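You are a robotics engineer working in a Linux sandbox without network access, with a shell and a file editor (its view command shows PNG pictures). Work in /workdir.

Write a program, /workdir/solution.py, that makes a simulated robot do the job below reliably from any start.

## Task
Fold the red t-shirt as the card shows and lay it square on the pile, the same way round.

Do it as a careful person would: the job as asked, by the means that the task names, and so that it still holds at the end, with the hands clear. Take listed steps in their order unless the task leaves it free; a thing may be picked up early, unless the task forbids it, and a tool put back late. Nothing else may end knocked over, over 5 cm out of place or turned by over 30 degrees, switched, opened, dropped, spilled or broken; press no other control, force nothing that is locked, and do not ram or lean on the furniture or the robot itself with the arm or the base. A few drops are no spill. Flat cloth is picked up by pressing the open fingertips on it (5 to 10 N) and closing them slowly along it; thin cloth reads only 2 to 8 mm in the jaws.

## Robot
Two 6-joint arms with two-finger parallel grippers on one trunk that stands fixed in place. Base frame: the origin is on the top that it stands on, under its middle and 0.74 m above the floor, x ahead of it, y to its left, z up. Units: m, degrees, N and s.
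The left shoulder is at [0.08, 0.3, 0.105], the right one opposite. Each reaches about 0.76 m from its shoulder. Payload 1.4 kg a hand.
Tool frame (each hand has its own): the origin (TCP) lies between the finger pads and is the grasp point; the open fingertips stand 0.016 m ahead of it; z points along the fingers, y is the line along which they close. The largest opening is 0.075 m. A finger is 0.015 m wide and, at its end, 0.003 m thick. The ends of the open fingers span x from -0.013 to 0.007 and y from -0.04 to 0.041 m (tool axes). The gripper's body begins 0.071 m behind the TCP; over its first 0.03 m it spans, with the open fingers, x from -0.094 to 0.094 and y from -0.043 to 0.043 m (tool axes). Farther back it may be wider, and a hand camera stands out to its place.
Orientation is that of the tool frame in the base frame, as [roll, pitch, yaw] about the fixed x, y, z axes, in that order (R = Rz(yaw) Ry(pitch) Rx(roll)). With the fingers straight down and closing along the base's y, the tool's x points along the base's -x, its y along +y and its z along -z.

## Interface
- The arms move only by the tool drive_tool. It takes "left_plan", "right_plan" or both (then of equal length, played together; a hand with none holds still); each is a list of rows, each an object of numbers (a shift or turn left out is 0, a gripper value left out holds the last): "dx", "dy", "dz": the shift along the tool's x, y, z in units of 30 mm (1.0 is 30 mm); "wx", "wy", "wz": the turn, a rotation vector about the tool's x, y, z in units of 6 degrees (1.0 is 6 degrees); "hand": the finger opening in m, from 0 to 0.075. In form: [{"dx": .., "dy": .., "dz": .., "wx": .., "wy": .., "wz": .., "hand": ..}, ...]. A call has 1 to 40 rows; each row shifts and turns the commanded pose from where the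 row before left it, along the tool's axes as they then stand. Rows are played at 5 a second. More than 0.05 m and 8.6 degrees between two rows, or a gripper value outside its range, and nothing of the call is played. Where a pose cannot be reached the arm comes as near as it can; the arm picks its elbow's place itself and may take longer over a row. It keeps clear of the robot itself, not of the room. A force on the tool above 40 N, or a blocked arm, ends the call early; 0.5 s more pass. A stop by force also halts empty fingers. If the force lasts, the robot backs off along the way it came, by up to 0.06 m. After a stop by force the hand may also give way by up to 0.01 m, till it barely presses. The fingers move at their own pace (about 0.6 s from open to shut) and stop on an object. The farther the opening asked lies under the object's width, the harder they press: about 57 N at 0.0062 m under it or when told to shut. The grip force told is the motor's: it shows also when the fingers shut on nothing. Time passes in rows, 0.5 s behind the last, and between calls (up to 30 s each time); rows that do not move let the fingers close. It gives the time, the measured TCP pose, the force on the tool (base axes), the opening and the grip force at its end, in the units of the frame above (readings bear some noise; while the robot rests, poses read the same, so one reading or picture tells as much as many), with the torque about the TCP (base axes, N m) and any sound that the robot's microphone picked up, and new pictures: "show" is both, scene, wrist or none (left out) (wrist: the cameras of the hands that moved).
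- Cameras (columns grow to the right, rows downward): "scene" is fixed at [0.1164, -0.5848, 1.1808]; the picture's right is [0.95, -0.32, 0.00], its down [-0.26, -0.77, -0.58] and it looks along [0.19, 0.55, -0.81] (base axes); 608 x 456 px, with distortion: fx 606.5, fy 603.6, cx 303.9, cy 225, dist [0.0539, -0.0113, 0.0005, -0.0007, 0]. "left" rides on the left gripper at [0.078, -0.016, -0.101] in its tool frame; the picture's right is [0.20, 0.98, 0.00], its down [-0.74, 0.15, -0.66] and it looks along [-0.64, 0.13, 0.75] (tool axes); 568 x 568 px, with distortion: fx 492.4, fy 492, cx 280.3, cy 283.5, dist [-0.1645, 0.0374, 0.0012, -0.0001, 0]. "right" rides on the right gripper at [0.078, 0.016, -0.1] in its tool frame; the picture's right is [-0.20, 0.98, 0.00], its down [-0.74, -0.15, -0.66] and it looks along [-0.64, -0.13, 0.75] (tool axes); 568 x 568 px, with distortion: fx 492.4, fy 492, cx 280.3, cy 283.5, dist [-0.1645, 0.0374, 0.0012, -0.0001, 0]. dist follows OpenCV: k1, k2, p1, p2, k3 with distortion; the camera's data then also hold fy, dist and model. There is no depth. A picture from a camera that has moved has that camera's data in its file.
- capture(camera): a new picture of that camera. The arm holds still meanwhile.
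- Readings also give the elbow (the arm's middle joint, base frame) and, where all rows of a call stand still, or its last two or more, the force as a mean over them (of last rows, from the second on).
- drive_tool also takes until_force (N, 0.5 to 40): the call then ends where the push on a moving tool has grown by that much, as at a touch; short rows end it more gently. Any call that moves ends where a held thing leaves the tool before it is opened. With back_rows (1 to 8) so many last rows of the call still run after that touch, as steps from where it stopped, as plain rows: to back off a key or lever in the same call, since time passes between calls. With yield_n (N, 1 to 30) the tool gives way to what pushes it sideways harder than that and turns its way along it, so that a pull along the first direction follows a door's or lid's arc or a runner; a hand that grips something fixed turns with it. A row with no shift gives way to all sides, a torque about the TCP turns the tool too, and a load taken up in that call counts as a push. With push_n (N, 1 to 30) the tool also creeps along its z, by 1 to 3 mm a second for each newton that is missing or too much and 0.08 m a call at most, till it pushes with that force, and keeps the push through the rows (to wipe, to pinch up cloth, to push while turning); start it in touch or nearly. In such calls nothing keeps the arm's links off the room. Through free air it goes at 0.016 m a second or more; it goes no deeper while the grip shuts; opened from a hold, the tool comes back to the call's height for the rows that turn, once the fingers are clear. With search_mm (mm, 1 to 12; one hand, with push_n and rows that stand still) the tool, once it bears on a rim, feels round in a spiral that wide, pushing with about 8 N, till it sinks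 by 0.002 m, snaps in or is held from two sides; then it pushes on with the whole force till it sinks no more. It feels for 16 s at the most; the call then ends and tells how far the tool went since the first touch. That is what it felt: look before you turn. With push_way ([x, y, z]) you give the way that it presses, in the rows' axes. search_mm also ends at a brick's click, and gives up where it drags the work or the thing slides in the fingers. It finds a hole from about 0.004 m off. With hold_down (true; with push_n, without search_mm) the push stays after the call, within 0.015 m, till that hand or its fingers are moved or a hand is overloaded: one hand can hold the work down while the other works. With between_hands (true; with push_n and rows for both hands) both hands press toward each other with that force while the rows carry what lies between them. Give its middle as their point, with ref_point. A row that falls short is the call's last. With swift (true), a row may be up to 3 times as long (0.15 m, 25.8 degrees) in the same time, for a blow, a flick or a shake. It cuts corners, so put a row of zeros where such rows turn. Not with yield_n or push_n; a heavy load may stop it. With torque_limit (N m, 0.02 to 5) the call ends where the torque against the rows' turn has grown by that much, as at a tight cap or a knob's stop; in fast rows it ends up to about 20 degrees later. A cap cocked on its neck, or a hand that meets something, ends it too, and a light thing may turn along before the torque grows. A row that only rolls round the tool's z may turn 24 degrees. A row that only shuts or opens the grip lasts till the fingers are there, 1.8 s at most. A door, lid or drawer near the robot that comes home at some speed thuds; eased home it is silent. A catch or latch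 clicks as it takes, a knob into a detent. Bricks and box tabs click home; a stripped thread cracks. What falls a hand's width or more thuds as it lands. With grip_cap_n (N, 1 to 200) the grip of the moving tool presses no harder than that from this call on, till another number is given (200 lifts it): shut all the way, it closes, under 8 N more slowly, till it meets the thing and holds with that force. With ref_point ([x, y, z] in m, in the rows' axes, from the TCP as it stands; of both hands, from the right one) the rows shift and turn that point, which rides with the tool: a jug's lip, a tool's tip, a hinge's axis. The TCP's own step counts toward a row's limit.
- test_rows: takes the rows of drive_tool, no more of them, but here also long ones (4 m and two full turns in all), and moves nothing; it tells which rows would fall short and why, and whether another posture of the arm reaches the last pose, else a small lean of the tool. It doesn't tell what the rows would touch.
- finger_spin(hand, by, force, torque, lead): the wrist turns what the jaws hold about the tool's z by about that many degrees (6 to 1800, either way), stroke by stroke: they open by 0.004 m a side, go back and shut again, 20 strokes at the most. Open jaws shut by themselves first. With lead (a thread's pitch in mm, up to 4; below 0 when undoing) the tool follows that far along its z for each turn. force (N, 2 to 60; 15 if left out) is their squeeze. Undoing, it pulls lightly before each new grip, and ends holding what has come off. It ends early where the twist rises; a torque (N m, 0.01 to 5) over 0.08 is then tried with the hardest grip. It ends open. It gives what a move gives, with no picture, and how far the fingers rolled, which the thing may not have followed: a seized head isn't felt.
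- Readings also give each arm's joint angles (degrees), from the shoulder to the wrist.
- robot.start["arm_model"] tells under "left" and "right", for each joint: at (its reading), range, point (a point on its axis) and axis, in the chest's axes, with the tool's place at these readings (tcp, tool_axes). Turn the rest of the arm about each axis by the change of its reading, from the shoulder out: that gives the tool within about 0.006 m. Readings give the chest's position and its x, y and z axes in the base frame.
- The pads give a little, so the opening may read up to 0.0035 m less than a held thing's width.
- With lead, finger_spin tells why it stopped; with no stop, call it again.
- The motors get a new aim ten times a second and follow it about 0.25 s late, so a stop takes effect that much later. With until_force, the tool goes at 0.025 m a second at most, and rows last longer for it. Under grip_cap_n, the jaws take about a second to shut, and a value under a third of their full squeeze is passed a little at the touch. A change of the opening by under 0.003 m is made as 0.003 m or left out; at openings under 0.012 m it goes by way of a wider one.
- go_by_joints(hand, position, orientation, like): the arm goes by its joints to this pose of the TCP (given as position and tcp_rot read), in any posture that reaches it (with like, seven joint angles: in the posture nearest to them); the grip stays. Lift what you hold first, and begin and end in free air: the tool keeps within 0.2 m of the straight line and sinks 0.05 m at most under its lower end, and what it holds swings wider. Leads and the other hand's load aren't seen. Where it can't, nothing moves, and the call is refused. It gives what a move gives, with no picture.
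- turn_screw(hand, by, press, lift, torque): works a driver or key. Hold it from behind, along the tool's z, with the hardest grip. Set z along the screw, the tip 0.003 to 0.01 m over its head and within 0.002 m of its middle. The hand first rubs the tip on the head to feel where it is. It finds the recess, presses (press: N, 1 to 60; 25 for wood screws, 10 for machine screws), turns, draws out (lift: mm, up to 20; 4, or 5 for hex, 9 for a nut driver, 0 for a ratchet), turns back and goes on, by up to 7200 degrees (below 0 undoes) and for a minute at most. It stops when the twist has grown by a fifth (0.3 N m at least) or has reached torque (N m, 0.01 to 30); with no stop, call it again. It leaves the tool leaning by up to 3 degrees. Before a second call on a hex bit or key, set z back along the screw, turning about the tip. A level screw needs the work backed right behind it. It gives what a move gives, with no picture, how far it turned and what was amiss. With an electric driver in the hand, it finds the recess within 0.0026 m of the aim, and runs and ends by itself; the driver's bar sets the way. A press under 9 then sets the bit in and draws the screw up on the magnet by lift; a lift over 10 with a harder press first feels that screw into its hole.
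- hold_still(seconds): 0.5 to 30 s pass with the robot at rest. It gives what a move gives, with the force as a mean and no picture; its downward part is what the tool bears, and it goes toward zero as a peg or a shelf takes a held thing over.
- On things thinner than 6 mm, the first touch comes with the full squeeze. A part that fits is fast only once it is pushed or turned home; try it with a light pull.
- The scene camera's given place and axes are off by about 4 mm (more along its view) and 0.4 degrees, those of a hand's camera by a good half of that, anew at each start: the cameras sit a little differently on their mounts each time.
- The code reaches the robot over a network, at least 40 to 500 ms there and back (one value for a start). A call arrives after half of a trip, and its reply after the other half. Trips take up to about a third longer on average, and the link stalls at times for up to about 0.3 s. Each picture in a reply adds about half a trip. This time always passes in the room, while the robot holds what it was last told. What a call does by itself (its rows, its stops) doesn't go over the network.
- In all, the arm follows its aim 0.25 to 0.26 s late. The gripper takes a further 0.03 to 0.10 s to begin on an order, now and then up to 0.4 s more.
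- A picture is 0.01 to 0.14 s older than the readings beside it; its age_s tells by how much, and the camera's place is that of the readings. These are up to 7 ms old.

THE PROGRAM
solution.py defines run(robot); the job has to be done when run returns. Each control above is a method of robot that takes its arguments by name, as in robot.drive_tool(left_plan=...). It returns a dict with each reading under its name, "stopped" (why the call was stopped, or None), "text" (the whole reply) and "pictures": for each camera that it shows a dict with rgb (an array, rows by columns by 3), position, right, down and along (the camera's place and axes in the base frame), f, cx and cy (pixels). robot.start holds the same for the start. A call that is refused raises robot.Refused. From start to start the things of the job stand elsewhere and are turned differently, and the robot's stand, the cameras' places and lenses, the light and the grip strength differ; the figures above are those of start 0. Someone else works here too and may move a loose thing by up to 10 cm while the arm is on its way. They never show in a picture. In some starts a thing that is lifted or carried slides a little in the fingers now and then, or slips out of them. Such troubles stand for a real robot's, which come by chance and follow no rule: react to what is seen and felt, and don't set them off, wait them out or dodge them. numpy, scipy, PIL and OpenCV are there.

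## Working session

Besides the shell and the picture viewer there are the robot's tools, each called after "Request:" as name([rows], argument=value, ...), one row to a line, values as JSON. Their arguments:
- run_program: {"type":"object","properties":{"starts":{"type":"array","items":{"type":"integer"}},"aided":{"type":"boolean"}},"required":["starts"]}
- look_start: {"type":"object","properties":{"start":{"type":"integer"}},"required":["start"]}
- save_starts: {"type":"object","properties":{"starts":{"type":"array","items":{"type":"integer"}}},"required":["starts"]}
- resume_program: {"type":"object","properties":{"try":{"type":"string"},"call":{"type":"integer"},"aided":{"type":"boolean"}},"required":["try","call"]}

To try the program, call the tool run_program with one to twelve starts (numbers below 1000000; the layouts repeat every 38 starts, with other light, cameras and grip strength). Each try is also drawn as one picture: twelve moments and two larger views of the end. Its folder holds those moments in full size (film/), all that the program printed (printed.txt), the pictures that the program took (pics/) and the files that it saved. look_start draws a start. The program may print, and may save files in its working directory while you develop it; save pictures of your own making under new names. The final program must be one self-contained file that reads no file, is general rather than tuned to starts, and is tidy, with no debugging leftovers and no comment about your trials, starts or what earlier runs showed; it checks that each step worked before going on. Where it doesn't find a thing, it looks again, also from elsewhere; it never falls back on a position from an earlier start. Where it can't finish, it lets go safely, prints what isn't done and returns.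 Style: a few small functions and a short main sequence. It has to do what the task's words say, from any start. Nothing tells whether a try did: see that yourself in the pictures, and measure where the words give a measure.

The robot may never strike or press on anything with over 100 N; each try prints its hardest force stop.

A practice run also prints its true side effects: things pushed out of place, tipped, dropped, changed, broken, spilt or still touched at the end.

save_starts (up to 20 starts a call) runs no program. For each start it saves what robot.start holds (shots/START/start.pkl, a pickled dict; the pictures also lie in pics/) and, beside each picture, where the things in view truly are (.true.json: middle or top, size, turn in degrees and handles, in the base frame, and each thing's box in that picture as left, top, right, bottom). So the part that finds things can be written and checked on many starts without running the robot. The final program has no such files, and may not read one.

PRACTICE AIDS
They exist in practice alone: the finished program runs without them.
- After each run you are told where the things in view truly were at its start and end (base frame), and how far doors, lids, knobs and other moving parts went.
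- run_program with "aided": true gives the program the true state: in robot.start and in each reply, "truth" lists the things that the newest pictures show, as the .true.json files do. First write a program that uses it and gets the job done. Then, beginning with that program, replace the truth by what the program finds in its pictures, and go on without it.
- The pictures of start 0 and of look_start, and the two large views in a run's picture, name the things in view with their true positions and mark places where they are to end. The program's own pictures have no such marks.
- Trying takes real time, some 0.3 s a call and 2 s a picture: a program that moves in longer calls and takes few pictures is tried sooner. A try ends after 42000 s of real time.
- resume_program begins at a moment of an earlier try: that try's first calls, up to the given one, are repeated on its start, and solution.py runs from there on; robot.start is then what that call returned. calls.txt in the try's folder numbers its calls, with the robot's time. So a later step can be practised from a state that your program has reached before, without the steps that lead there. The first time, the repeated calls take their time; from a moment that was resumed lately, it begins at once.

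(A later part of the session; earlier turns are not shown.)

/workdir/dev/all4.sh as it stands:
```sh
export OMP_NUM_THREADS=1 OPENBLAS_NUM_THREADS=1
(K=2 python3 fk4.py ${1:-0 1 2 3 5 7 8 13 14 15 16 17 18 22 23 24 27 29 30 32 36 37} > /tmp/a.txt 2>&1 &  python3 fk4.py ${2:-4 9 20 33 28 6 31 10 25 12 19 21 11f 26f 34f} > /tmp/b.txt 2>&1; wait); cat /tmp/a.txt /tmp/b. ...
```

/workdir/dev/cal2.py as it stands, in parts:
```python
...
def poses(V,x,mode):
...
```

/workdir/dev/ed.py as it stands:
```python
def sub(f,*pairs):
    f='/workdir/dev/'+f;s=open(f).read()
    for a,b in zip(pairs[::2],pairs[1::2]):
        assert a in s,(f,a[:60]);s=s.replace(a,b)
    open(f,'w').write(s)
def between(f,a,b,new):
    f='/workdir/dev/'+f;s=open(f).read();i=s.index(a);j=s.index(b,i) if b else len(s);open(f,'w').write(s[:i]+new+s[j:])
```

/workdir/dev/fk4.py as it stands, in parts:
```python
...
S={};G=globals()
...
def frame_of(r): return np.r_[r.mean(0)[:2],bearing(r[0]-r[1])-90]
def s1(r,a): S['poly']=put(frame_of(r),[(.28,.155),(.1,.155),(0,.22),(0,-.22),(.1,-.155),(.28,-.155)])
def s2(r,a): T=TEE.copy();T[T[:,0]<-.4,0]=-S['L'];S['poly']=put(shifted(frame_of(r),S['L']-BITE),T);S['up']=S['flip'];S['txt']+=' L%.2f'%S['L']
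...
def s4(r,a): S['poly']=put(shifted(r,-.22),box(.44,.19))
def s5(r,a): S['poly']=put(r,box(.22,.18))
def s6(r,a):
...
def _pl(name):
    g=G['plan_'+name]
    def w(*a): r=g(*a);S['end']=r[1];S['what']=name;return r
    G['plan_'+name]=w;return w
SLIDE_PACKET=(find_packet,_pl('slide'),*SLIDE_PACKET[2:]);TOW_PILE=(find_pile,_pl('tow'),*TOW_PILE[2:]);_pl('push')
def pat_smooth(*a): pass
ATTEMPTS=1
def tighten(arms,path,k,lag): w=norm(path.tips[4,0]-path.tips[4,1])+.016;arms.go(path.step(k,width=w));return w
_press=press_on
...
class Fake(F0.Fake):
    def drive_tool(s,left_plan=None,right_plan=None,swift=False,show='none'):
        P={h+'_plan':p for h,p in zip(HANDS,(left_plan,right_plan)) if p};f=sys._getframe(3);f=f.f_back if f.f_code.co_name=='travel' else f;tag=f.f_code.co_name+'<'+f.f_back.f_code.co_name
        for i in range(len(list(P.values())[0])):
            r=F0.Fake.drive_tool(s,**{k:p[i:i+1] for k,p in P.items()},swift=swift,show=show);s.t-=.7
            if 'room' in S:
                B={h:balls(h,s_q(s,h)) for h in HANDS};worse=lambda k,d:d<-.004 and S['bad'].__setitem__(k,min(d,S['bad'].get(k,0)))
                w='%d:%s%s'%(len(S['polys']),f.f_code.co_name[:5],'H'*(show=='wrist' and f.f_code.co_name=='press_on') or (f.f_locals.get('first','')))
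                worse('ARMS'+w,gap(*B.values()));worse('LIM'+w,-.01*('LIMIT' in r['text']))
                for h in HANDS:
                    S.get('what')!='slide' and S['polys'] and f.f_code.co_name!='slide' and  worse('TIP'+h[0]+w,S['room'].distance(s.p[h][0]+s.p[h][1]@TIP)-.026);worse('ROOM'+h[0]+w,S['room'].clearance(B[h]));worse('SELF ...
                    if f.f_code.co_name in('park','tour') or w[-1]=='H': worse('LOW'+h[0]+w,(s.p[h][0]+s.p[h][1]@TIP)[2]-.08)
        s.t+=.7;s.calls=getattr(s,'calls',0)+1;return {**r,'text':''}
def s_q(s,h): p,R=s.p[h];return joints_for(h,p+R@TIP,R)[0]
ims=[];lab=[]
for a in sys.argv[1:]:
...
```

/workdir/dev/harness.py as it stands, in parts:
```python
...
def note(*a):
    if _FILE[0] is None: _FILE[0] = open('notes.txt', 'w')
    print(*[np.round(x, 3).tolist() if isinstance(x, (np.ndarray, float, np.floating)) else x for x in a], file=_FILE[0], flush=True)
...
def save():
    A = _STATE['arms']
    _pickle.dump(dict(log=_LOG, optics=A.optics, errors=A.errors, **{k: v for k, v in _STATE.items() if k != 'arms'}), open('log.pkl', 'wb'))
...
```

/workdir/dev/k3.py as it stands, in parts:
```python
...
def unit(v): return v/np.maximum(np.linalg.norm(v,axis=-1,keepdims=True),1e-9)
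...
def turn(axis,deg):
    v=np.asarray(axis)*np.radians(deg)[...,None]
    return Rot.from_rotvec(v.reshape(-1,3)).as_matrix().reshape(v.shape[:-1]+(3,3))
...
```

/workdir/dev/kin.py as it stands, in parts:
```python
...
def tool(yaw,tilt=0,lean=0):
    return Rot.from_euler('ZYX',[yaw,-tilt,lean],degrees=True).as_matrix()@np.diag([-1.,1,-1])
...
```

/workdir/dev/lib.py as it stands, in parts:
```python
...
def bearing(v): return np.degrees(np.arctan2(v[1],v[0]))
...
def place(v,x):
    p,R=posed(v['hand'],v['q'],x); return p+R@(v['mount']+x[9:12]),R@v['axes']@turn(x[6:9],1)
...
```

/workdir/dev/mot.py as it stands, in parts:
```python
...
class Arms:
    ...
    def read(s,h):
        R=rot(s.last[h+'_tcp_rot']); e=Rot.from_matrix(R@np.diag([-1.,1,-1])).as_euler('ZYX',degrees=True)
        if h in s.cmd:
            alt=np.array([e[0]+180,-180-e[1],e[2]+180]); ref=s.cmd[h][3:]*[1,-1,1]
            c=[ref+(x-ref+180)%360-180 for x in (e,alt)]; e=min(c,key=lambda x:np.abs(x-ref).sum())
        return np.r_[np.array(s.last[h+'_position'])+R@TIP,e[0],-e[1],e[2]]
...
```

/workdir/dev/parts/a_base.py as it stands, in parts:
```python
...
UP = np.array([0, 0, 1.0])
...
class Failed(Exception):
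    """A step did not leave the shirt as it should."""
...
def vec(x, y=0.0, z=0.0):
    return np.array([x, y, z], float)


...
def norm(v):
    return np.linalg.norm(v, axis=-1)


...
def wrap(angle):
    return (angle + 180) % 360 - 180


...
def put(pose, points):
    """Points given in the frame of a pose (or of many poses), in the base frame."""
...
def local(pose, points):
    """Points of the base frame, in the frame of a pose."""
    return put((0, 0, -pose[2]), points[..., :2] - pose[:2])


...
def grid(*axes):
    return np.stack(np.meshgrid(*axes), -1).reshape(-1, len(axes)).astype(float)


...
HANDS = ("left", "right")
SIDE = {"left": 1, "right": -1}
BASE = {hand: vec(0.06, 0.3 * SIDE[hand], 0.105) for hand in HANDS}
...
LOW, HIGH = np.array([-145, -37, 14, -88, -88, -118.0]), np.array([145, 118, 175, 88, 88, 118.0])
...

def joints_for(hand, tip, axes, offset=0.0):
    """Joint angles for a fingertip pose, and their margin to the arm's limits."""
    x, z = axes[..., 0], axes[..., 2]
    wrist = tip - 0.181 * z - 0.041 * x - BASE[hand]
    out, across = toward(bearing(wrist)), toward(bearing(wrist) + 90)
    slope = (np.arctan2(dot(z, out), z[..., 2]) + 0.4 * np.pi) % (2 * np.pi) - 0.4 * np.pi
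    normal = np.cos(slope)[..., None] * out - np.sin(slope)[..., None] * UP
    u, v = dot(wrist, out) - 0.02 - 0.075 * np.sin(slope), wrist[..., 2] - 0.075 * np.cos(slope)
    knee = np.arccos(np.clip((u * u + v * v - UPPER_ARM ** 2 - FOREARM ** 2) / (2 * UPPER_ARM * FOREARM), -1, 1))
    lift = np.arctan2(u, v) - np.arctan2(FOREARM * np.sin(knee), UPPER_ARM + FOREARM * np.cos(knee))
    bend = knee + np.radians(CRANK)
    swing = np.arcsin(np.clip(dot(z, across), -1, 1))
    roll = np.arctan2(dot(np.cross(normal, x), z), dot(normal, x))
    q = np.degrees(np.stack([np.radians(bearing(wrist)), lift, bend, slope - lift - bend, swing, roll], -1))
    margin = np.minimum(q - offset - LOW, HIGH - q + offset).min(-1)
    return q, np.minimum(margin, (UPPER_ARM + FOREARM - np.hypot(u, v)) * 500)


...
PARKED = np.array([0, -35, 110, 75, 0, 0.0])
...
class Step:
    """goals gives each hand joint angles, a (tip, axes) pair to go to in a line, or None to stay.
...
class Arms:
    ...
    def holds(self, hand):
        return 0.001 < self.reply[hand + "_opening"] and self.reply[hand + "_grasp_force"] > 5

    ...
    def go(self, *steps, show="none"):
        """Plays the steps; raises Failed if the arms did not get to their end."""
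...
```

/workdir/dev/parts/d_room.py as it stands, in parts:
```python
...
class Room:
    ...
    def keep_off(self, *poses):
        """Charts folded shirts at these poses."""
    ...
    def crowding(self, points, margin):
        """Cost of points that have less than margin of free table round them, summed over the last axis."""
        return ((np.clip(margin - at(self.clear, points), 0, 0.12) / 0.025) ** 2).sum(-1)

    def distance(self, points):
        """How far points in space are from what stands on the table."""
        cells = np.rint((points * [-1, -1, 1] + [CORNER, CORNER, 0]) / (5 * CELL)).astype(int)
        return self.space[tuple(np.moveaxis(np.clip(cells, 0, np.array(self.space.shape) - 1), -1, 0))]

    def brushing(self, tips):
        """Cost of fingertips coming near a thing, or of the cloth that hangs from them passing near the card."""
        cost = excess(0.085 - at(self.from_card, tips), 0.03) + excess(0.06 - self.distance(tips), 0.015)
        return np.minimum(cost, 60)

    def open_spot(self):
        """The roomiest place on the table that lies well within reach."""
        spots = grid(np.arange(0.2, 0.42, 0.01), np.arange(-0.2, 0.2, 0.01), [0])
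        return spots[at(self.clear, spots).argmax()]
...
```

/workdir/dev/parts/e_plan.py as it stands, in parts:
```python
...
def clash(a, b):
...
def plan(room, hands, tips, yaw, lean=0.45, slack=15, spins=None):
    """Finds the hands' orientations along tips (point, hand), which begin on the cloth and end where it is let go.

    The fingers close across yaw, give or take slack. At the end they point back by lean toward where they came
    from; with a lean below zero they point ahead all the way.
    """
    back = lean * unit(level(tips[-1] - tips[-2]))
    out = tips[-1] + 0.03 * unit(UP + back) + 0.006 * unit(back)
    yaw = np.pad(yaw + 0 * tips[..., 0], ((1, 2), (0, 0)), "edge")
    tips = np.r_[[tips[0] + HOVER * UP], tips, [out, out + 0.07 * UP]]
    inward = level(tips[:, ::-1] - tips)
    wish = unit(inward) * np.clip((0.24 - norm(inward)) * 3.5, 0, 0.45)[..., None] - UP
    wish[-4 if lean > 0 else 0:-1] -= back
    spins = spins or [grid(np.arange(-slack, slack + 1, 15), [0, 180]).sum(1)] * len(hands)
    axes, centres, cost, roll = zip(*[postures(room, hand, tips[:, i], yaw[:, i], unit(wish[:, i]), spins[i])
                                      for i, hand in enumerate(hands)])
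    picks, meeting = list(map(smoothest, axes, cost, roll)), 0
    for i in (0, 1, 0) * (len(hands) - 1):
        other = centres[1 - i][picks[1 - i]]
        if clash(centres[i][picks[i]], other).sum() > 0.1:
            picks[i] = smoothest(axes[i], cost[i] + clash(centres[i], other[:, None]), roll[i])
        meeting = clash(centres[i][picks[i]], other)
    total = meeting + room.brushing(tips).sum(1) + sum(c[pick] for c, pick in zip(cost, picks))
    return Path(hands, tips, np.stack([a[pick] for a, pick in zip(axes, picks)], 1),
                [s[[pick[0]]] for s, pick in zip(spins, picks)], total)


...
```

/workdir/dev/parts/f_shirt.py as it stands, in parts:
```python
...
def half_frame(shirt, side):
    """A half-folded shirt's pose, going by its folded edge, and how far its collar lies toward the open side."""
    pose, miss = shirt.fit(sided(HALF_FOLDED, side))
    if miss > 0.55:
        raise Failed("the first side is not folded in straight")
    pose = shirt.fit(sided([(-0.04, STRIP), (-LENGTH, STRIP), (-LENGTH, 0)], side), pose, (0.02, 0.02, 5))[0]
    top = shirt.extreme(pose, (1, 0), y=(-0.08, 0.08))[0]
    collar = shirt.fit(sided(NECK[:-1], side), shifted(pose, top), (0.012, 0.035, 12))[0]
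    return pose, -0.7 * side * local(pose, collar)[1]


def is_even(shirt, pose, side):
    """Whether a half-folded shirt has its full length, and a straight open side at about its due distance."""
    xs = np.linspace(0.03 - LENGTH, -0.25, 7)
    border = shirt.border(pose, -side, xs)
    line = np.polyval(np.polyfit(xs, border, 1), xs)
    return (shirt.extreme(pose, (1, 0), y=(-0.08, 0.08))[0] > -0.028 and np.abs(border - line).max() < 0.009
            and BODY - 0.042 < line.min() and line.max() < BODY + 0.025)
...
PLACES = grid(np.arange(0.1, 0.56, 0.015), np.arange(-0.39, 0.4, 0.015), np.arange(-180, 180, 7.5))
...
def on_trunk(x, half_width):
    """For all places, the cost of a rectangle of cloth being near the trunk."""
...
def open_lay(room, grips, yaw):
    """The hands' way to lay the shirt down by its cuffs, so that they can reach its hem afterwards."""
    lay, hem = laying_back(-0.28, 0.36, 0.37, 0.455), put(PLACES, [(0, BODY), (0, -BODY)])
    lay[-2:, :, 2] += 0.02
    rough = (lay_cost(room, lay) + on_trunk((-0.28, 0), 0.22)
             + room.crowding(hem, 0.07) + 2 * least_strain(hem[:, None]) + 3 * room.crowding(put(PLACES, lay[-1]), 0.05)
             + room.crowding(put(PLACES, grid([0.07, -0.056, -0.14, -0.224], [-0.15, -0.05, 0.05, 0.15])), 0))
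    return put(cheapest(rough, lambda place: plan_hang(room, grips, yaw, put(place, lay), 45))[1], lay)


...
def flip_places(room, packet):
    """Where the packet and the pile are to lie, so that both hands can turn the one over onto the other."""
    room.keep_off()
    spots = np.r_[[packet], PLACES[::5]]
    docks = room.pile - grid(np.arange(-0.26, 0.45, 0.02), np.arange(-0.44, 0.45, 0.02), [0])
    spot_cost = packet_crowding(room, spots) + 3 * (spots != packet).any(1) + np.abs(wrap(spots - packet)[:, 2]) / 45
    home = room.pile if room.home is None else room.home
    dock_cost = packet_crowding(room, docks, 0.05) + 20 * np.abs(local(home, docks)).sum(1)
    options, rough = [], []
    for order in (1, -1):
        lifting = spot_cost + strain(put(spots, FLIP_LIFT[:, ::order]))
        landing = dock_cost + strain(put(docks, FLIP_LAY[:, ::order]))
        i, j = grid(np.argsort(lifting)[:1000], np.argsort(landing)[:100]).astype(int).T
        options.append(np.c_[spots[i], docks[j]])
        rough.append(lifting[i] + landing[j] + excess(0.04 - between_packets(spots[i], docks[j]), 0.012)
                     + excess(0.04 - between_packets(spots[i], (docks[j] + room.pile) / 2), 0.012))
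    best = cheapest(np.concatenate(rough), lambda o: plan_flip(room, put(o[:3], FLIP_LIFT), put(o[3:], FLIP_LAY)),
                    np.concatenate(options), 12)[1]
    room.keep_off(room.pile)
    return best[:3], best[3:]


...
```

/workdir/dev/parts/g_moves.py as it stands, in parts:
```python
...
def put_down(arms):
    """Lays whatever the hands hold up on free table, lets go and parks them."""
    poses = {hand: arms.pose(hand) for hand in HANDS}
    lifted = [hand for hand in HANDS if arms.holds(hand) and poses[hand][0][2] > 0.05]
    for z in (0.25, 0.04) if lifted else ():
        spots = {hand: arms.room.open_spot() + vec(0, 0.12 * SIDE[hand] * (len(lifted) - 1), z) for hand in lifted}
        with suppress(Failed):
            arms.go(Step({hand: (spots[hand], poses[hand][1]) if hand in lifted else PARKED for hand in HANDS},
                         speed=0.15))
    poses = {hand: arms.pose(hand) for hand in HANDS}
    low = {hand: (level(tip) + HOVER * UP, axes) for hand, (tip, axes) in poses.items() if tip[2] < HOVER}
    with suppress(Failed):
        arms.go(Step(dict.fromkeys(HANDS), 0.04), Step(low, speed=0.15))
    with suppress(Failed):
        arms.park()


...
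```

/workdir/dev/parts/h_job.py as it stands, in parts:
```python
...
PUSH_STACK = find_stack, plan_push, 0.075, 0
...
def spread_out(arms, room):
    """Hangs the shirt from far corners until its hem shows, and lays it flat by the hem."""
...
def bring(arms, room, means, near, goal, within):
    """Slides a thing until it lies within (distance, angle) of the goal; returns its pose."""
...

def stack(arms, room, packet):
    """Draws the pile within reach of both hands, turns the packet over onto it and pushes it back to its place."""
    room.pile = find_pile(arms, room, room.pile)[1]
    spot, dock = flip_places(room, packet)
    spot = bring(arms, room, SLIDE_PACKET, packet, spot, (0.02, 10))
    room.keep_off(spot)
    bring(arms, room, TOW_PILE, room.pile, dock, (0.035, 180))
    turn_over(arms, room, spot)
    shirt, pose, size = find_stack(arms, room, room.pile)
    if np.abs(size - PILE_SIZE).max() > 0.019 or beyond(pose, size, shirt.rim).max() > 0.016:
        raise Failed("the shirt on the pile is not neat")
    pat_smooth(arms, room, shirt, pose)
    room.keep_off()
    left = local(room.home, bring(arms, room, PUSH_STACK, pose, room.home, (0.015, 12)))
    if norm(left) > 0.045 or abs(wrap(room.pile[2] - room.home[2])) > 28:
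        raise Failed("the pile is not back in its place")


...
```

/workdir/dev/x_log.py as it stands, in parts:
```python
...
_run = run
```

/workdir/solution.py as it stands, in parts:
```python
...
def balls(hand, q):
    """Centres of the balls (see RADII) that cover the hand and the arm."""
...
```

```bash
cd /workdir/dev; python3 - <<'E'
from ed import *
sub('fk4.py',";_pl('push')",";PUSH_STACK=(find_stack,_pl('push'),*PUSH_STACK[2:])",
"S.get('what')!='slide' and S['polys'] and f.f_code.co_name!='slide' and  worse(","not S.get('late') and S['polys'] and f.f_code.co_name!='slide' and S.get('what')!='tow' and worse(",
"def s5(r,a): S['poly']","def s5(r,a): S['late']=1;S['poly']",
"def s1(r,a): S['poly']","def s1(r,a): S['poly']",
"def pat_smooth(*a): pass","def pat_smooth(*a): pass\n_so=spread_out\ndef spread_out(*a): S['what']='';return _so(*a)")
E
OMP_NUM_THREADS=1 V=1 python3 fk4.py 19 2>&1 | cut -c1-400
```

```text
== 19 ('left', 'right') [ 0.  1.  0.  1.  1.  1.  1.  0.  0.  1.  5. 13.  7.] [[[0.29, 0.18, 0.0], [0.21, 0.03, 0.0]], [[0.3, 0.32, 0.03], [0.07, -0.07, 0.03]]] [(array([ -3.,  15., 123.,  53., -23., -64.]), np.float64(0.139)), (array([ 72.,  28.,  95.,  58.,  -2., -66.]), np.float64(0.084))]
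Letting go: row 0 right [-0.00280787  0.02473375  0.00704909] [ 47.24544072  22.33972727 -10.90980663]
Not done: the shirt does not lie neatly folded on the pile.
Looking again: the fingertips have stuck
Looking again: the fingertips have stuck
Looking again: the fingertips have stuck
Looking again: the fingertips have stuck
Looking again: the fingertips have stuck
Looking again: the fingertips have stuck
Looking again: the fingertips have stuck
Looking again: the fingertips have stuck
Looking again: the fingertips have stuck
Letting go: a folded shirt would not slide into place
Not done: the pile is not back in its place.
   t 281 calls 128 cpu 20 |  12T0.06 32 1 1 1 1 1 1 1 1 1 | LIM1:put_d -10 | ROOMl1:put_d -59 | TIPl1:put_d -26 | ROOMr1:put_d -40 | LIM1:park -10 | ROOMl1:park -30 | ROOMl1:tour -40 | ROOMl1:pressH -25 | LIM1:pressH -10 | LIM1:press -10 | LIM1:slide -10
```

```bash
cd /workdir/dev; cat > /tmp/dbg.py <<'E'
src=open('/workdir/dev/fk4.py').read()
i=src.index("ims=[];lab=[]")
exec(src[:i])
_r=reach
def reach(hand,tip,axes,offset=0.):
    tilts = np.array(sorted(np.arange(-40, 125.0), key=abs))
    q, margin = joints_for(hand, tip, turn(unit(np.cross(tip - BASE[hand], UP)), tilts) @ axes, offset)
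    k=np.argmax(np.minimum(margin,4))
    if abs(tilts[k])>12 and S.get('c',0)<8: S['c']=S.get('c',0)+1;print(hand,tip.round(2),tilts[k],q[0].round(),margin[0].round(1),q[k].round(),[sys._getframe(j).f_code.co_name for j in range(3,8)])
    return q[k]
exec(src[i:])
E
OMP_NUM_THREADS=1 python3 /tmp/dbg.py 19 2>&1 | cut -c1-300 | head -12
```

```text
== 19 right [ 0.39 -0.26  0.42] 68.0 [   5.  -15.   68.   72.   14. -115.] 3.0 [   5.  -32.  151.  -62.   14. -113.] ['aims', 'go', 'tighten', 'hang_and_lay', 'lay_by_corners']
right [ 0.42 -0.22  0.42] -26.0 [  17.  -36.  131.  -15.    2. -116.] 0.6 [  17.  -28.   99.   34.    2. -114.] ['rows_needed', 'aims', 'go', 'tighten', 'hang_and_lay']
right [ 0.4  -0.24  0.42] -40.0 [  11.  -37.  142.  -36.    9. -116.] -0.4 [  11.  -29.   96.   41.    9. -115.] ['rows_needed', 'aims', 'go', 'tighten', 'hang_and_lay']
right [ 0.42 -0.21  0.42] -14.0 [  19.  -35.  126.   -7.    0. -115.] 2.3 [  19.  -31.  109.   20.    0. -114.] ['aims', 'go', 'tighten', 'hang_and_lay', 'lay_by_corners']
right [ 0.42 -0.22  0.42] -23.0 [  18.  -36.  130.  -13.    2. -116.] 0.9 [  18.  -29.  102.   31.    2. -114.] ['aims', 'go', 'tighten', 'hang_and_lay', 'lay_by_corners']
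right [ 0.41 -0.23  0.42] -32.0 [  16.  -37.  134.  -19.    4. -116.] -0.0 [  16.  -26.   94.   42.    4. -114.] ['aims', 'go', 'tighten', 'hang_and_lay', 'lay_by_corners']
right [ 0.41 -0.23  0.42] -40.0 [  14.  -38.  137.  -25.    6. -116.] -0.5 [  14.  -23.   86.   50.    6. -114.] ['aims', 'go', 'tighten', 'hang_and_lay', 'lay_by_corners']
right [ 0.41 -0.24  0.42] -40.0 [  12.  -38.  140.  -32.    7. -116.] -0.6 [  12.  -26.   92.   45.    7. -115.] ['aims', 'go', 'tighten', 'hang_and_lay', 'lay_by_corners']
Letting go: row 0 right [-0.00280787  0.02473375  0.00704909] [ 47.24544072  22.33972727 -10.90980663]
Not done: the shirt does not lie neatly folded on the pile.
Looking again: the fingertips have stuck
Looking again: the fingertips have stuck
```

```bash
cd /workdir/dev; python3 - <<'E'
exec(open('ld.py').read())
for h in HANDS:
    tip=vec(.3,.1*SIDE[h],.05);print(joints_for(h,tip,tool(bearing(tip-BASE[h])+40))[0].round())
E
cat harness.py x_log.py
```

```text
[-35.  17.  98.  65.   0. -36.]
[ 44.  17.  98.  65.   0. -36.]


# ==== development harness (not part of the final program) ====
import os as _os, pickle as _pickle, sys as _sys, time as _time, traceback as _tb
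_KNOWN = {h + '_' + k for h in HANDS for k in ('position', 'tcp_rot', 'contact_force', 'mean force', 'ft_torque', 'opening', 'grasp_force', 'joint angles', 'elbow')} | {'time_s', 'chest position', 'chest axes', 'head pan, tilt'}
_LOG = []; _FILE = [None]; _STATE = {}
def note(*a):
    if _FILE[0] is None: _FILE[0] = open('notes.txt', 'w')
    print(*[np.round(x, 3).tolist() if isinstance(x, (np.ndarray, float, np.floating)) else x for x in a], file=_FILE[0], flush=True)
def _pack(v): return {**v, 'rgb': cv2.imencode('.jpg', v['rgb'], [cv2.IMWRITE_JPEG_QUALITY, 93, cv2.IMWRITE_JPEG_SAMPLING_FACTOR, cv2.IMWRITE_JPEG_SAMPLING_FACTOR_444])[1], 'unhidden': None}
class Spy:
    def __init__(s, robot): s.r = robot; s.start = robot.start; s.Refused = robot.Refused; s.n = 0
    def drive_tool(s, **k):
        f = _sys._getframe(2); names = []
        while f and len(names) < 4:
            if not f.f_code.co_name.startswith(('<', '_')) and f.f_code.co_name not in ('travel', 'tries', 'go', 'play') and f.f_code.co_name not in names: names.append(f.f_code.co_name)
            f = f.f_back
        if names[0] in _STATE.get('scene', ()) and names[:2] != ['park', 'tour']: k['show'] = 'both' if k['show'] == 'wrist' else 'scene'
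        t = _time.time(); r = s.r.drive_tool(**k); s.n += 1; A = _STATE['arms']; A.reply = r
        hands = [h for h in HANDS if h + '_plan' in k]
        extra = [l[:220] for l in r['text'].split('\n') if l and l.split(':')[0].strip() not in _KNOWN and 'joints allow' not in l and 'so far' not in l]
        note('#%d' % s.n, '<'.join(names[:3]), 't=%.0f real=%.0f rows=%d%s' % (r['time_s'], _time.time() - t, len(k[hands[0] + '_plan']), 'S' * k['swift']),
             *['%s%s e%s F%s o%.4f' % (h[0], np.round(A.pose(h)[0] * 1e3).astype(int).tolist(), np.round((A.pose(h)[0] - posed(h, A.q[h], A.errors[h])[0]) * 1e3).astype(int).tolist(), np.round(r[h + '_contact_force']).astype(int).tolist(), r[h + '_opening']) for h in hands], *extra)
        if extra: print('#%d' % s.n, names[:2], *[e[:150] for e in extra])
        _LOG.append(dict(n=s.n, names=names, time=r['time_s'], truth=r.get('truth'), pics={c: _pack(A.view(c) if c in HANDS else p) for c, p in r['pictures'].items()},
                         tips={h: A.pose(h) for h in HANDS}, state=_pickle.dumps({a: getattr(A, a) for a in ('q', 'sent', 'way', 'push', 'errors')})))
        return r
    def go_by_joints(s, **k):
        r = s.r.go_by_joints(**k); s.n += 1; note('#%d anchor' % s.n, k['hand']); return r
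_init = Arms.__init__
def _spied(s, robot): _STATE['arms'] = s; _init(s, Spy(robot))
Arms.__init__ = _spied
def save():
    A = _STATE['arms']
    _pickle.dump(dict(log=_LOG, optics=A.optics, errors=A.errors, **{k: v for k, v in _STATE.items() if k != 'arms'}), open('log.pkl', 'wb'))
def start_no(): return int(_os.getcwd().split('start')[-1].split('_')[0])
def resumed(robot, run):
    A = Arms(robot); D = _pickle.load(open(f'/workdir/runs/{run}/log.pkl', 'rb'))
    e = min(D['log'], key=lambda l: abs(l['time'] - robot.start['time_s'])); print('resumed at', e['n'], e['names'], e['time'], robot.start['time_s'])
    for k, v in _pickle.loads(e['state']).items(): setattr(A, k, v)
    A.optics = D['optics']; A.robot.n = e['n']; return A, D
def _who(k=2):
    f = _sys._getframe(k)
    while f.f_code.co_name.startswith(('<', '_')): f = f.f_back
    return f.f_code.co_name
def _watch(owner, name, tell):
    inner = owner[name] if isinstance(owner, dict) else getattr(owner, name)
    def _outer(*a, **k):
        try: r = inner(*a, **k)
        except Failed as e:
            note('   ', name + '<' + _who(), 'FAILED', str(e)); raise
        note('   ', name + '<' + _who(), *tell(r, *a, **k)); return r
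    owner.__setitem__(name, _outer) if isinstance(owner, dict) else setattr(owner, name, _outer)
_G = globals()
_watch(Shape, 'fit', lambda r, *a, **k: r)
_watch(Shape, 'strayed', lambda r, *a: [r])
_watch(_G, 'tighten', lambda r, *a: [r])
_watch(_G, 'packet_frame', lambda r, s, *a: [*r, 'out', beyond(*r, s.rim).max()])
_watch(_G, 'shows_print', lambda r, s: [r, int(s.holes.sum())])
_watch(_G, 'strip_place', lambda r, *a: r)
_watch(_G, 'out_of_the_way', lambda r, *a: [r])
_watch(_G, 'flip_places', lambda r, *a: r)
_watch(_G, 'pile_frame', lambda r, *a: [r])
_watch(_G, 'half_frame', lambda r, s, side: ['side', side, 'off', r[1], 'even', is_even(s, r[0], side), s.border(r[0], -side, np.linspace(0.03 - LENGTH, -0.22, 7))])
_watch(_G, 'flat_frame', lambda r, s: r or [None])
_watch(_G, 'relief', lambda r, *a: [np.percentile(r[0][r[1] > .2] - PILE_TOP, [10, 50, 90, 99])])
_press_on = press_on
def press_on(arms, shirt, path, *a):
    note('    path', _who(), np.round(path.cost).astype(int).tolist(), 'spins', [int(s[0]) for s in path.spins], 'cpu %.0f rss %d' % (_time.process_time(), __import__('resource').getrusage(0).ru_maxrss // 1024))
    _STATE.setdefault('paths', []).append(dict(n=arms.robot.n, tips=path.tips, hands=path.hands, rim=shirt.rim)); save()
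    return _press_on(arms, shirt, path, *a)
_Room = Room.__init__
def _room(s, *a, **k): _Room(s, *a, **k); _STATE['room'] = dict(free=s.free, fixed=s.fixed.astype(np.float32), from_card=s.from_card, home=None)
Room.__init__ = _room
_run = run
```

```bash
cd /workdir/dev; python3 - <<'E'
from ed import *
sub('parts/a_base.py','''def joints_for(hand, tip, axes, offset=0.0):
    """Joint angles for a fingertip pose, and their margin to the arm's limits."""''','''def joints_for(hand, tip, axes, offset=0.0, counted=6):
    """Joint angles for a fingertip pose, and the margin of the counted joints to the arm's limits."""''',
"HIGH - q + offset).min(-1)","HIGH - q + offset)[..., :counted].min(-1)",
'''tilts) @ axes, offset)
    return q[np.argmax(np.minimum(margin, 4))]''','''tilts) @ axes, offset, 5)
    return np.clip(q[np.argmax(np.minimum(margin, 4) - np.abs(tilts) / 20)], LOW + offset + 2, HIGH + offset - 2)''')
sub('parts/g_moves.py','''    poses = {hand: arms.pose(hand) for hand in HANDS}
    lifted = [hand for hand in HANDS if arms.holds(hand) and poses[hand][0][2] > 0.05]
    for z in (0.25, 0.04) if lifted else ():
        spots = {hand: arms.room.open_spot() + vec(0, 0.12 * SIDE[hand] * (len(lifted) - 1), z) for hand in lifted}
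        with suppress(Failed):
            arms.go(Step({hand: (spots[hand], poses[hand][1]) if hand in lifted else PARKED for hand in HANDS},
                         speed=0.15))
''','''    lifted = [hand for hand in HANDS if arms.holds(hand) and arms.pose(hand)[0][2] > 0.05]
    for z in (0.25, 0.04) if lifted else ():
        goals = dict.fromkeys(HANDS, PARKED)
        for hand in lifted:
            spot = arms.room.open_spot() + vec(0, 0.12 * SIDE[hand] * (len(lifted) - 1), z)
            goals[hand] = spot, tool(bearing(spot - BASE[hand]))
        with suppress(Failed):
            arms.go(Step(goals, speed=0.15))
''')
sub('parts/h_job.py','''    room.keep_off()
    left = local(room.home, bring(arms, room, PUSH_STACK, pose, room.home, (0.015, 12)))
    if norm(left) > 0.045 or abs(wrap(room.pile[2] - room.home[2])) > 28:
        raise Failed("the pile is not back in its place")
''','''    return pose


def push_home(arms, room, near):
    room.keep_off()
    pose = bring(arms, room, PUSH_STACK, near, room.home, (0.015, 12))
    if norm(local(room.home, pose)) > 0.045 or abs(wrap(pose[2] - room.home[2])) > 28:
        raise Failed("the pile is not back in its place")
''','''"""Draws the pile within reach of both hands, turns the packet over onto it and pushes it back to its place."""''','''"""Draws the pile within reach of both hands and turns the packet over onto it; returns its pose there."""''',
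'''    stack(arms, room, packet)
''','''    pile = stack(arms, room, packet)
    if room.home is not None:
        push_home(arms, room, pile)
''')
sub('parts/f_shirt.py','''    lay[-2:, :, 2] += 0.02
''','''    lay[-2:, :, 2] += 0.02
    body = put(PLACES, grid([0.07, -0.056, -0.14, -0.224], [-0.15, -0.05, 0.05, 0.15]))
''','''room.crowding(put(PLACES, grid([0.07, -0.056, -0.14, -0.224], [-0.15, -0.05, 0.05, 0.15])), 0))''','''room.crowding(body, 0) + 8 * (room.distance(body) == 0).sum(1))''')
E
OMP_NUM_THREADS=1 V=1 python3 fk4.py 19 5 4 2>&1 | cut -c1-400
```

```text
== 19 ('left', 'right') [ 0.  1.  0.  1.  1.  1.  1.  0.  0.  1.  5. 13.  7.] [[[0.29, 0.18, 0.0], [0.21, 0.03, 0.0]], [[0.3, 0.32, 0.03], [0.07, -0.07, 0.03]]] [(array([ -3.,  15., 123.,  53., -23., -64.]), np.float64(0.139)), (array([ 72.,  28.,  95.,  58.,  -2., -66.]), np.float64(0.084))]
('left', 'right') [ 0.  1.  0.  1.  1.  0.  0.  0.  0.  1.  6. 16.  5.] [[[0.49, 0.09, 0.0], [0.22, -0.08, 0.0]], [[0.29, 0.3, 0.01], [0.11, -0.01, 0.01]]] [(array([-27.,  44.,  69.,  54.,  12., -41.]), np.float64(0.192)), (array([ 53.,   5., 124.,  43.,  -6.,  38.]), np.float64(0.074))]
('left', 'right') [ 0.  1.  0.  1.  1.  0.  0.  0.  0.  1.  6. 18.  5.] [[[0.44, 0.2, 0.0], [0.25, -0.09, 0.0]], [[0.29, 0.3, 0.01], [0.11, -0.01, 0.01]]] [(array([-15.,  27.,  96.,  50.,  13., -60.]), np.float64(0.196)), (array([ 48.,   6., 123.,  40.,  -1.,   3.]), np.float64(0.079))]
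('left', 'right') [ 2. 19.  1.  0.  0.  1.  7.  9. 10.  2.] [[[0.11, -0.05, 0.0], [0.23, -0.13, 0.0]], [[0.29, 0.27, 0.02], [0.42, 0.2, 0.02]]] [(array([-84.,  22., 102.,  59., -10., 111.]), np.float64(0.024)), (array([ 15.,  21., 122.,  57.,  31.,  54.]), np.float64(0.105))]
('left', 'right') [ 0.  0.  0.  0.  0.  1.  2.  0.  0.  0.  6. 40.  7.  0.] [[[0.16, 0.05, 0.01], [0.14, -0.08, 0.01]], [[0.5, 0.2, 0.06], [0.45, 0.08, 0.06]]] [(array([-61., -13., 143.,  24., -18.,  33.]), np.float64(0.046)), (array([ 66., -14., 141.,  36.,  10., -29.]), np.float64(0.034))]
The shirt is folded and lies on the pile.
   t 421 calls 207 cpu 28 |  12T0.06 32 11 L0.41 32 33 1 51 0 0T0.19 58F 2
== 5 ('left', 'right') [ 1. 61.  0.  1.  1.  1.  1.  4.  1.  0.  2.  2.  0.] [[[0.48, 0.27, 0.0], [0.41, 0.01, 0.0]], [[0.08, 0.12, 0.01], [0.24, -0.09, 0.01]]] [(array([-10.,  38.,  78.,  63.,  -0.,  80.]), np.float64(0.196)), (array([ 38.,  35.,  85.,  40.,  15., -34.]), np.float64(0.188))]
('left', 'right') [ 1. 17.  0.  0.  0.  3.  5.  5.  4.  1.] [[[0.13, -0.02, 0.0], [0.27, -0.06, 0.0]], [[0.22, 0.34, 0.02], [0.37, 0.3, 0.02]]] [(array([-71.,  28.,  96.,  61.,  -4., -41.]), np.float64(0.024)), (array([30., 48., 81., 82., 27., 37.]), np.float64(0.126))]
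('left', 'right') [ 0. 31.  0.  0.  0.  0.  1.  0.  0.  0.  7. 40.  7.  0.] [[[0.24, 0.12, 0.01], [0.14, 0.04, 0.01]], [[0.49, 0.15, 0.06], [0.38, 0.07, 0.06]]] [(array([-33.,   2., 127.,  53., -28.,  95.]), np.float64(0.114)), (array([ 76.,  21., 102.,  50.,  -3.,  23.]), np.float64(0.017))]
The shirt is folded and lies on the pile.
   t 426 calls 219 cpu 29 |  2T0.04 17 75 L0.37 9 9 1 36 0 0T0.22 87F 7 1 | TIPl2:press -16 | TIPl2:pinch -16 | TIPl2:carry2 -5 | ROOMr6:press -6 | ROOMr6:pinch -6 | ROOMl9:press -16 | ROOMl9:pinch -16
== 4 ('left', 'right') [ 0.  1.  0.  1.  1.  0.  0.  0.  0.  1. 19. 35.  0.] [[[0.48, 0.11, 0.0], [0.21, -0.06, 0.0]], [[0.23, 0.28, 0.01], [0.09, -0.04, 0.01]]] [(array([-26.,  39.,  77.,  50.,  12., -40.]), np.float64(0.192)), (array([ 59.,   4., 125.,  41.,  -9.,  43.]), np.float64(0.052))]
('left', 'right') [ 0.  0.  0.  1.  1.  0.  0.  0.  0.  1. 21. 39.  0.] [[[0.39, 0.21, 0.0], [0.24, -0.1, 0.0]], [[0.23, 0.28, 0.01], [0.09, -0.04, 0.01]]] [(array([-11.,  21., 104.,  53.,   3., -63.]), np.float64(0.196)), (array([ 48.,   2., 127.,  40.,   1.,  -5.]), np.float64(0.061))]
('left', 'right') [ 1. 10.  1.  0.  0.  1.  5.  7.  9.  1.] [[[0.09, -0.09, 0.0], [0.23, -0.14, 0.0]], [[0.23, 0.26, 0.02], [0.37, 0.2, 0.02]]] [(array([-80.,  33.,  87.,  68., -24., 109.]), np.float64(0.032)), (array([ 16.,  20., 121.,  60.,  26.,  48.]), np.float64(0.096))]
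('left', 'right') [ 0.  0.  0.  0.  0.  1.  2.  1.  0.  0.  7. 41.  8.  0.] [[[0.2, 0.12, 0.01], [0.15, -0.01, 0.01]], [[0.5, 0.27, 0.06], [0.48, 0.13, 0.06]]] [(array([-44., -16., 143.,  36., -22.,  51.]), np.float64(0.063)), (array([ 73.,   0., 129.,  29.,   3.,  -9.]), np.float64(0.034))]
The shirt is folded and lies on the pile.
   t 423 calls 215 cpu 28 |  28 13 L0.41 58 64 1 36 0 0T0.21 60F 2 8 2
```

View /workdir/tmp/t.png

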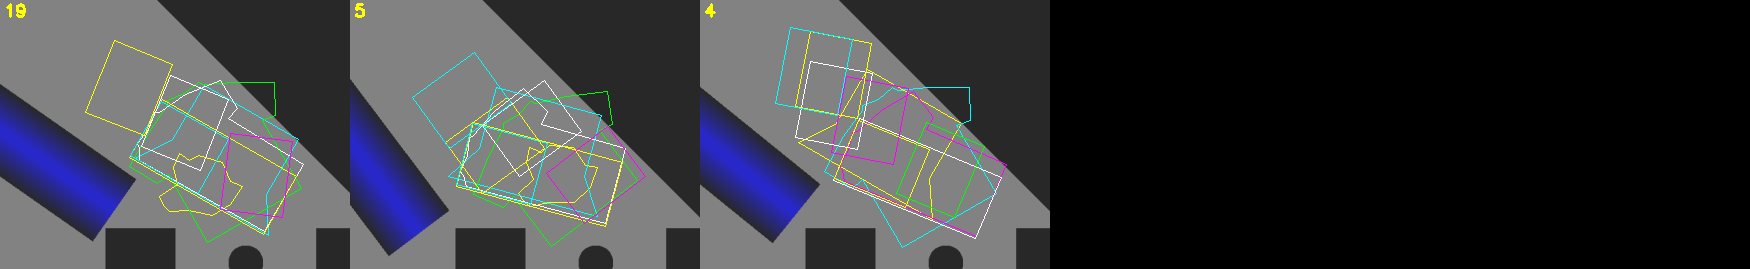

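```bash
cd /workdir/dev; python3 - <<'E'
from ed import *
sub('parts/f_shirt.py','''on_trunk((-0.28, 0), 0.22)
''','''on_trunk((-0.28, 0), 0.22) + 0.5 * room.brushing(hem).sum(1)
''')
E
bash all4.sh
```

```text
Still running in the background as job /tmp/bash_jobs.1000/6406039cf3c3 (pid 2756).
```

```bash
cat /tmp/bash_jobs.1000/6406039cf3c3/stdout
```

```text
== 0 3T0.09 9 8 L0.41 12 11 1 17 0 0T0.15 57F 2
== 1 20T0.06 20 10 L0.41 39 36 1 34 0 1T0.24 62F 8 1
== 2 5 9 L0.41 12 12 1 17 2 1T0.34 63F 6 7
== 3 10 12 L0.41 6 5 1 18 0 2T0.38 59F 11 3 1 | ROOMl8:press -6 | ROOMl8:pinch -6
== 5 2T0.04 13 15 L0.37 9 9 1 36 0 0T0.22 87F 7 1 | ROOMr6:press -6 | ROOMr6:pinch -6 | ROOMl9:press -16 | ROOMl9:pinch -16
== 7 24 9 L0.41 8 7 1 13 0 4T0.23 57F 1
== 8 6T0.08 21 8 L0.41 13 12 1 17 0 1T0.16 57F 1
== 13 8 13 L0.41 12 11 1 17 0 1T0.33 62F 11 1 0
== 14 9T0.09 15 11 L0.41 20 20 1 27 0 0T0.13 56F 2
== 15 9T0.08 12 8 L0.41 12 12 1 18 0 1T0.17 57F 2
== 16 11 9 L0.41 12 11 1 17 0 1T0.24 57F 14 1
== 17 4T0.06 9 13 L0.41 5 5 1 25 0 0T0.37 65F 3 1 2 | ROOMr6:press -8 | ROOMr6:pinch -8
== 18 8 9 L0.41 12 11 1 17 0 0T0.24 56F 1
== 22 10 12 L0.41 7 6 1 18 0 2T0.24 57F 1
== 23 6T0.04 17 8 L0.41 13 12 1 17 0 0T0.17 56F 1
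== 24 27 8 L0.41 13 12 1 17 0 0T0.26 56F 2 0
== 27 9 8 L0.41 12 11 1 17 0 1T0.26 56F 2 1
== 29 10 11 L0.41 15 13 1 17 0 0T0.29 62F 1 11
== 30 22T0.07 18 8 L0.41 21 22 1 44 0 1T0.15 56F 1
== 32 10 8 L0.41 10 10 1 22 0 2T0.28 63F 1 1 | ROOMl8:press -6 | ROOMl8:pinch -6
== 36 3T0.04 11 13 L0.41 35 33 1 18 0 0T0.18 56F 2
== 37 17 9 L0.41 12 12 1 17 0 1T0.24 55F 2 9
== 4 28 13 L0.41 58 64 1 36 0 0T0.21 60F 2 8 2
== 9 4T0.08 33 15 L0.37 17 17 1 25 0 0T0.33 62F 1 1
== 20 16 15 L0.37 4 4 1 19 0 1T0.34 65F 2 1
== 33 12 12 L0.37 6 6 1 30 0 0T0.20 56F 1
== 28 2T0.18 16 9 L0.41 12 12 1 17 0 0T0.06 58F 2
== 6 4T0.19 10 8 L0.41 9 9 1 22 0 0T0.13 62F 1 1
== 31 5T0.15 21 8 L0.41 13 12 1 17 0 0T0.16 61F 1
== 10 4T0.15 12 8 L0.41 12 11 1 17 0 0T0.06 56F 0
== 25 5T0.13 9 9 L0.41 12 11 1 17 0 0T0.15 62F 15 1
== 12 4T0.12 19 8 L0.41 25 25 1 31 0 0T0.14 57F 2
== 19 12T0.06 32 11 L0.41 32 33 1 51 0 0T0.19 58F 2
== 21 3T0.06 8 8 L0.41 12 11 1 17 0 0T0.30 56F 1 1
== 11f 14 14 L0.41 4 7 16 0 1T0.45 78F 1 2
== 26f 10 11 L0.41 4 1 24 0 0T0.44 53F 3 2
== 34f 10 8 L0.41 5 1 12 0 0T0.39 52F 6 2 10 | ROOMl1:press -6 | ROOMl1:pinch -6 | ARMS9:slide -15
```

```bash
cd /workdir/dev; python3 - <<'E'
from ed import *
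sub('parts/e_plan.py','''    picks, meeting = list(''','''    if len(hands) == 1:
        cost = [cost[0] + clash(centres[0], balls(HANDS[1 - HANDS.index(*hands)], PARKED))]
    picks, meeting = list(''')
E
cat > x_full.py <<'E'
_T0 = _time.time(); _LIMIT = 55; _fas = fold_and_stack
class _Late(Exception): pass
def fold_and_stack(arms):
    if _time.time() - _T0 > 60 * _LIMIT: raise _Late
    note('=== ATTEMPT at min %.0f' % ((_time.time() - _T0) / 60))
    try: return _fas(arms)
    except Failed as e: note('=== FAILED', str(e)); raise
def run(robot):
    _STATE['scene'] = ('carry', 'pinch', 'park', 'slide')
    try: _run(robot)
    except _Late: print('late')
    except Exception: _tb.print_exc(limit=-3, file=_sys.stdout)
    finally: save()
E
bash all4.sh "34f 26f" "11f 3"; cat parts/*.py harness.py x_log.py x_full.py > ../solution.py
```

```text
== 34f 10 8 L0.41 5 1 12 0 0T0.39 52F 6 3 10 | ROOMl1:press -6 | ROOMl1:pinch -6
== 26f 10 11 L0.41 4 1 24 0 0T0.44 53F 3 2
== 11f 14 14 L0.41 4 7 16 0 1T0.45 78F 1 2
== 3 10 12 L0.41 6 5 1 18 0 2T0.38 59F 11 3 1 | ROOMl8:press -6 | ROOMl8:pinch -6
```

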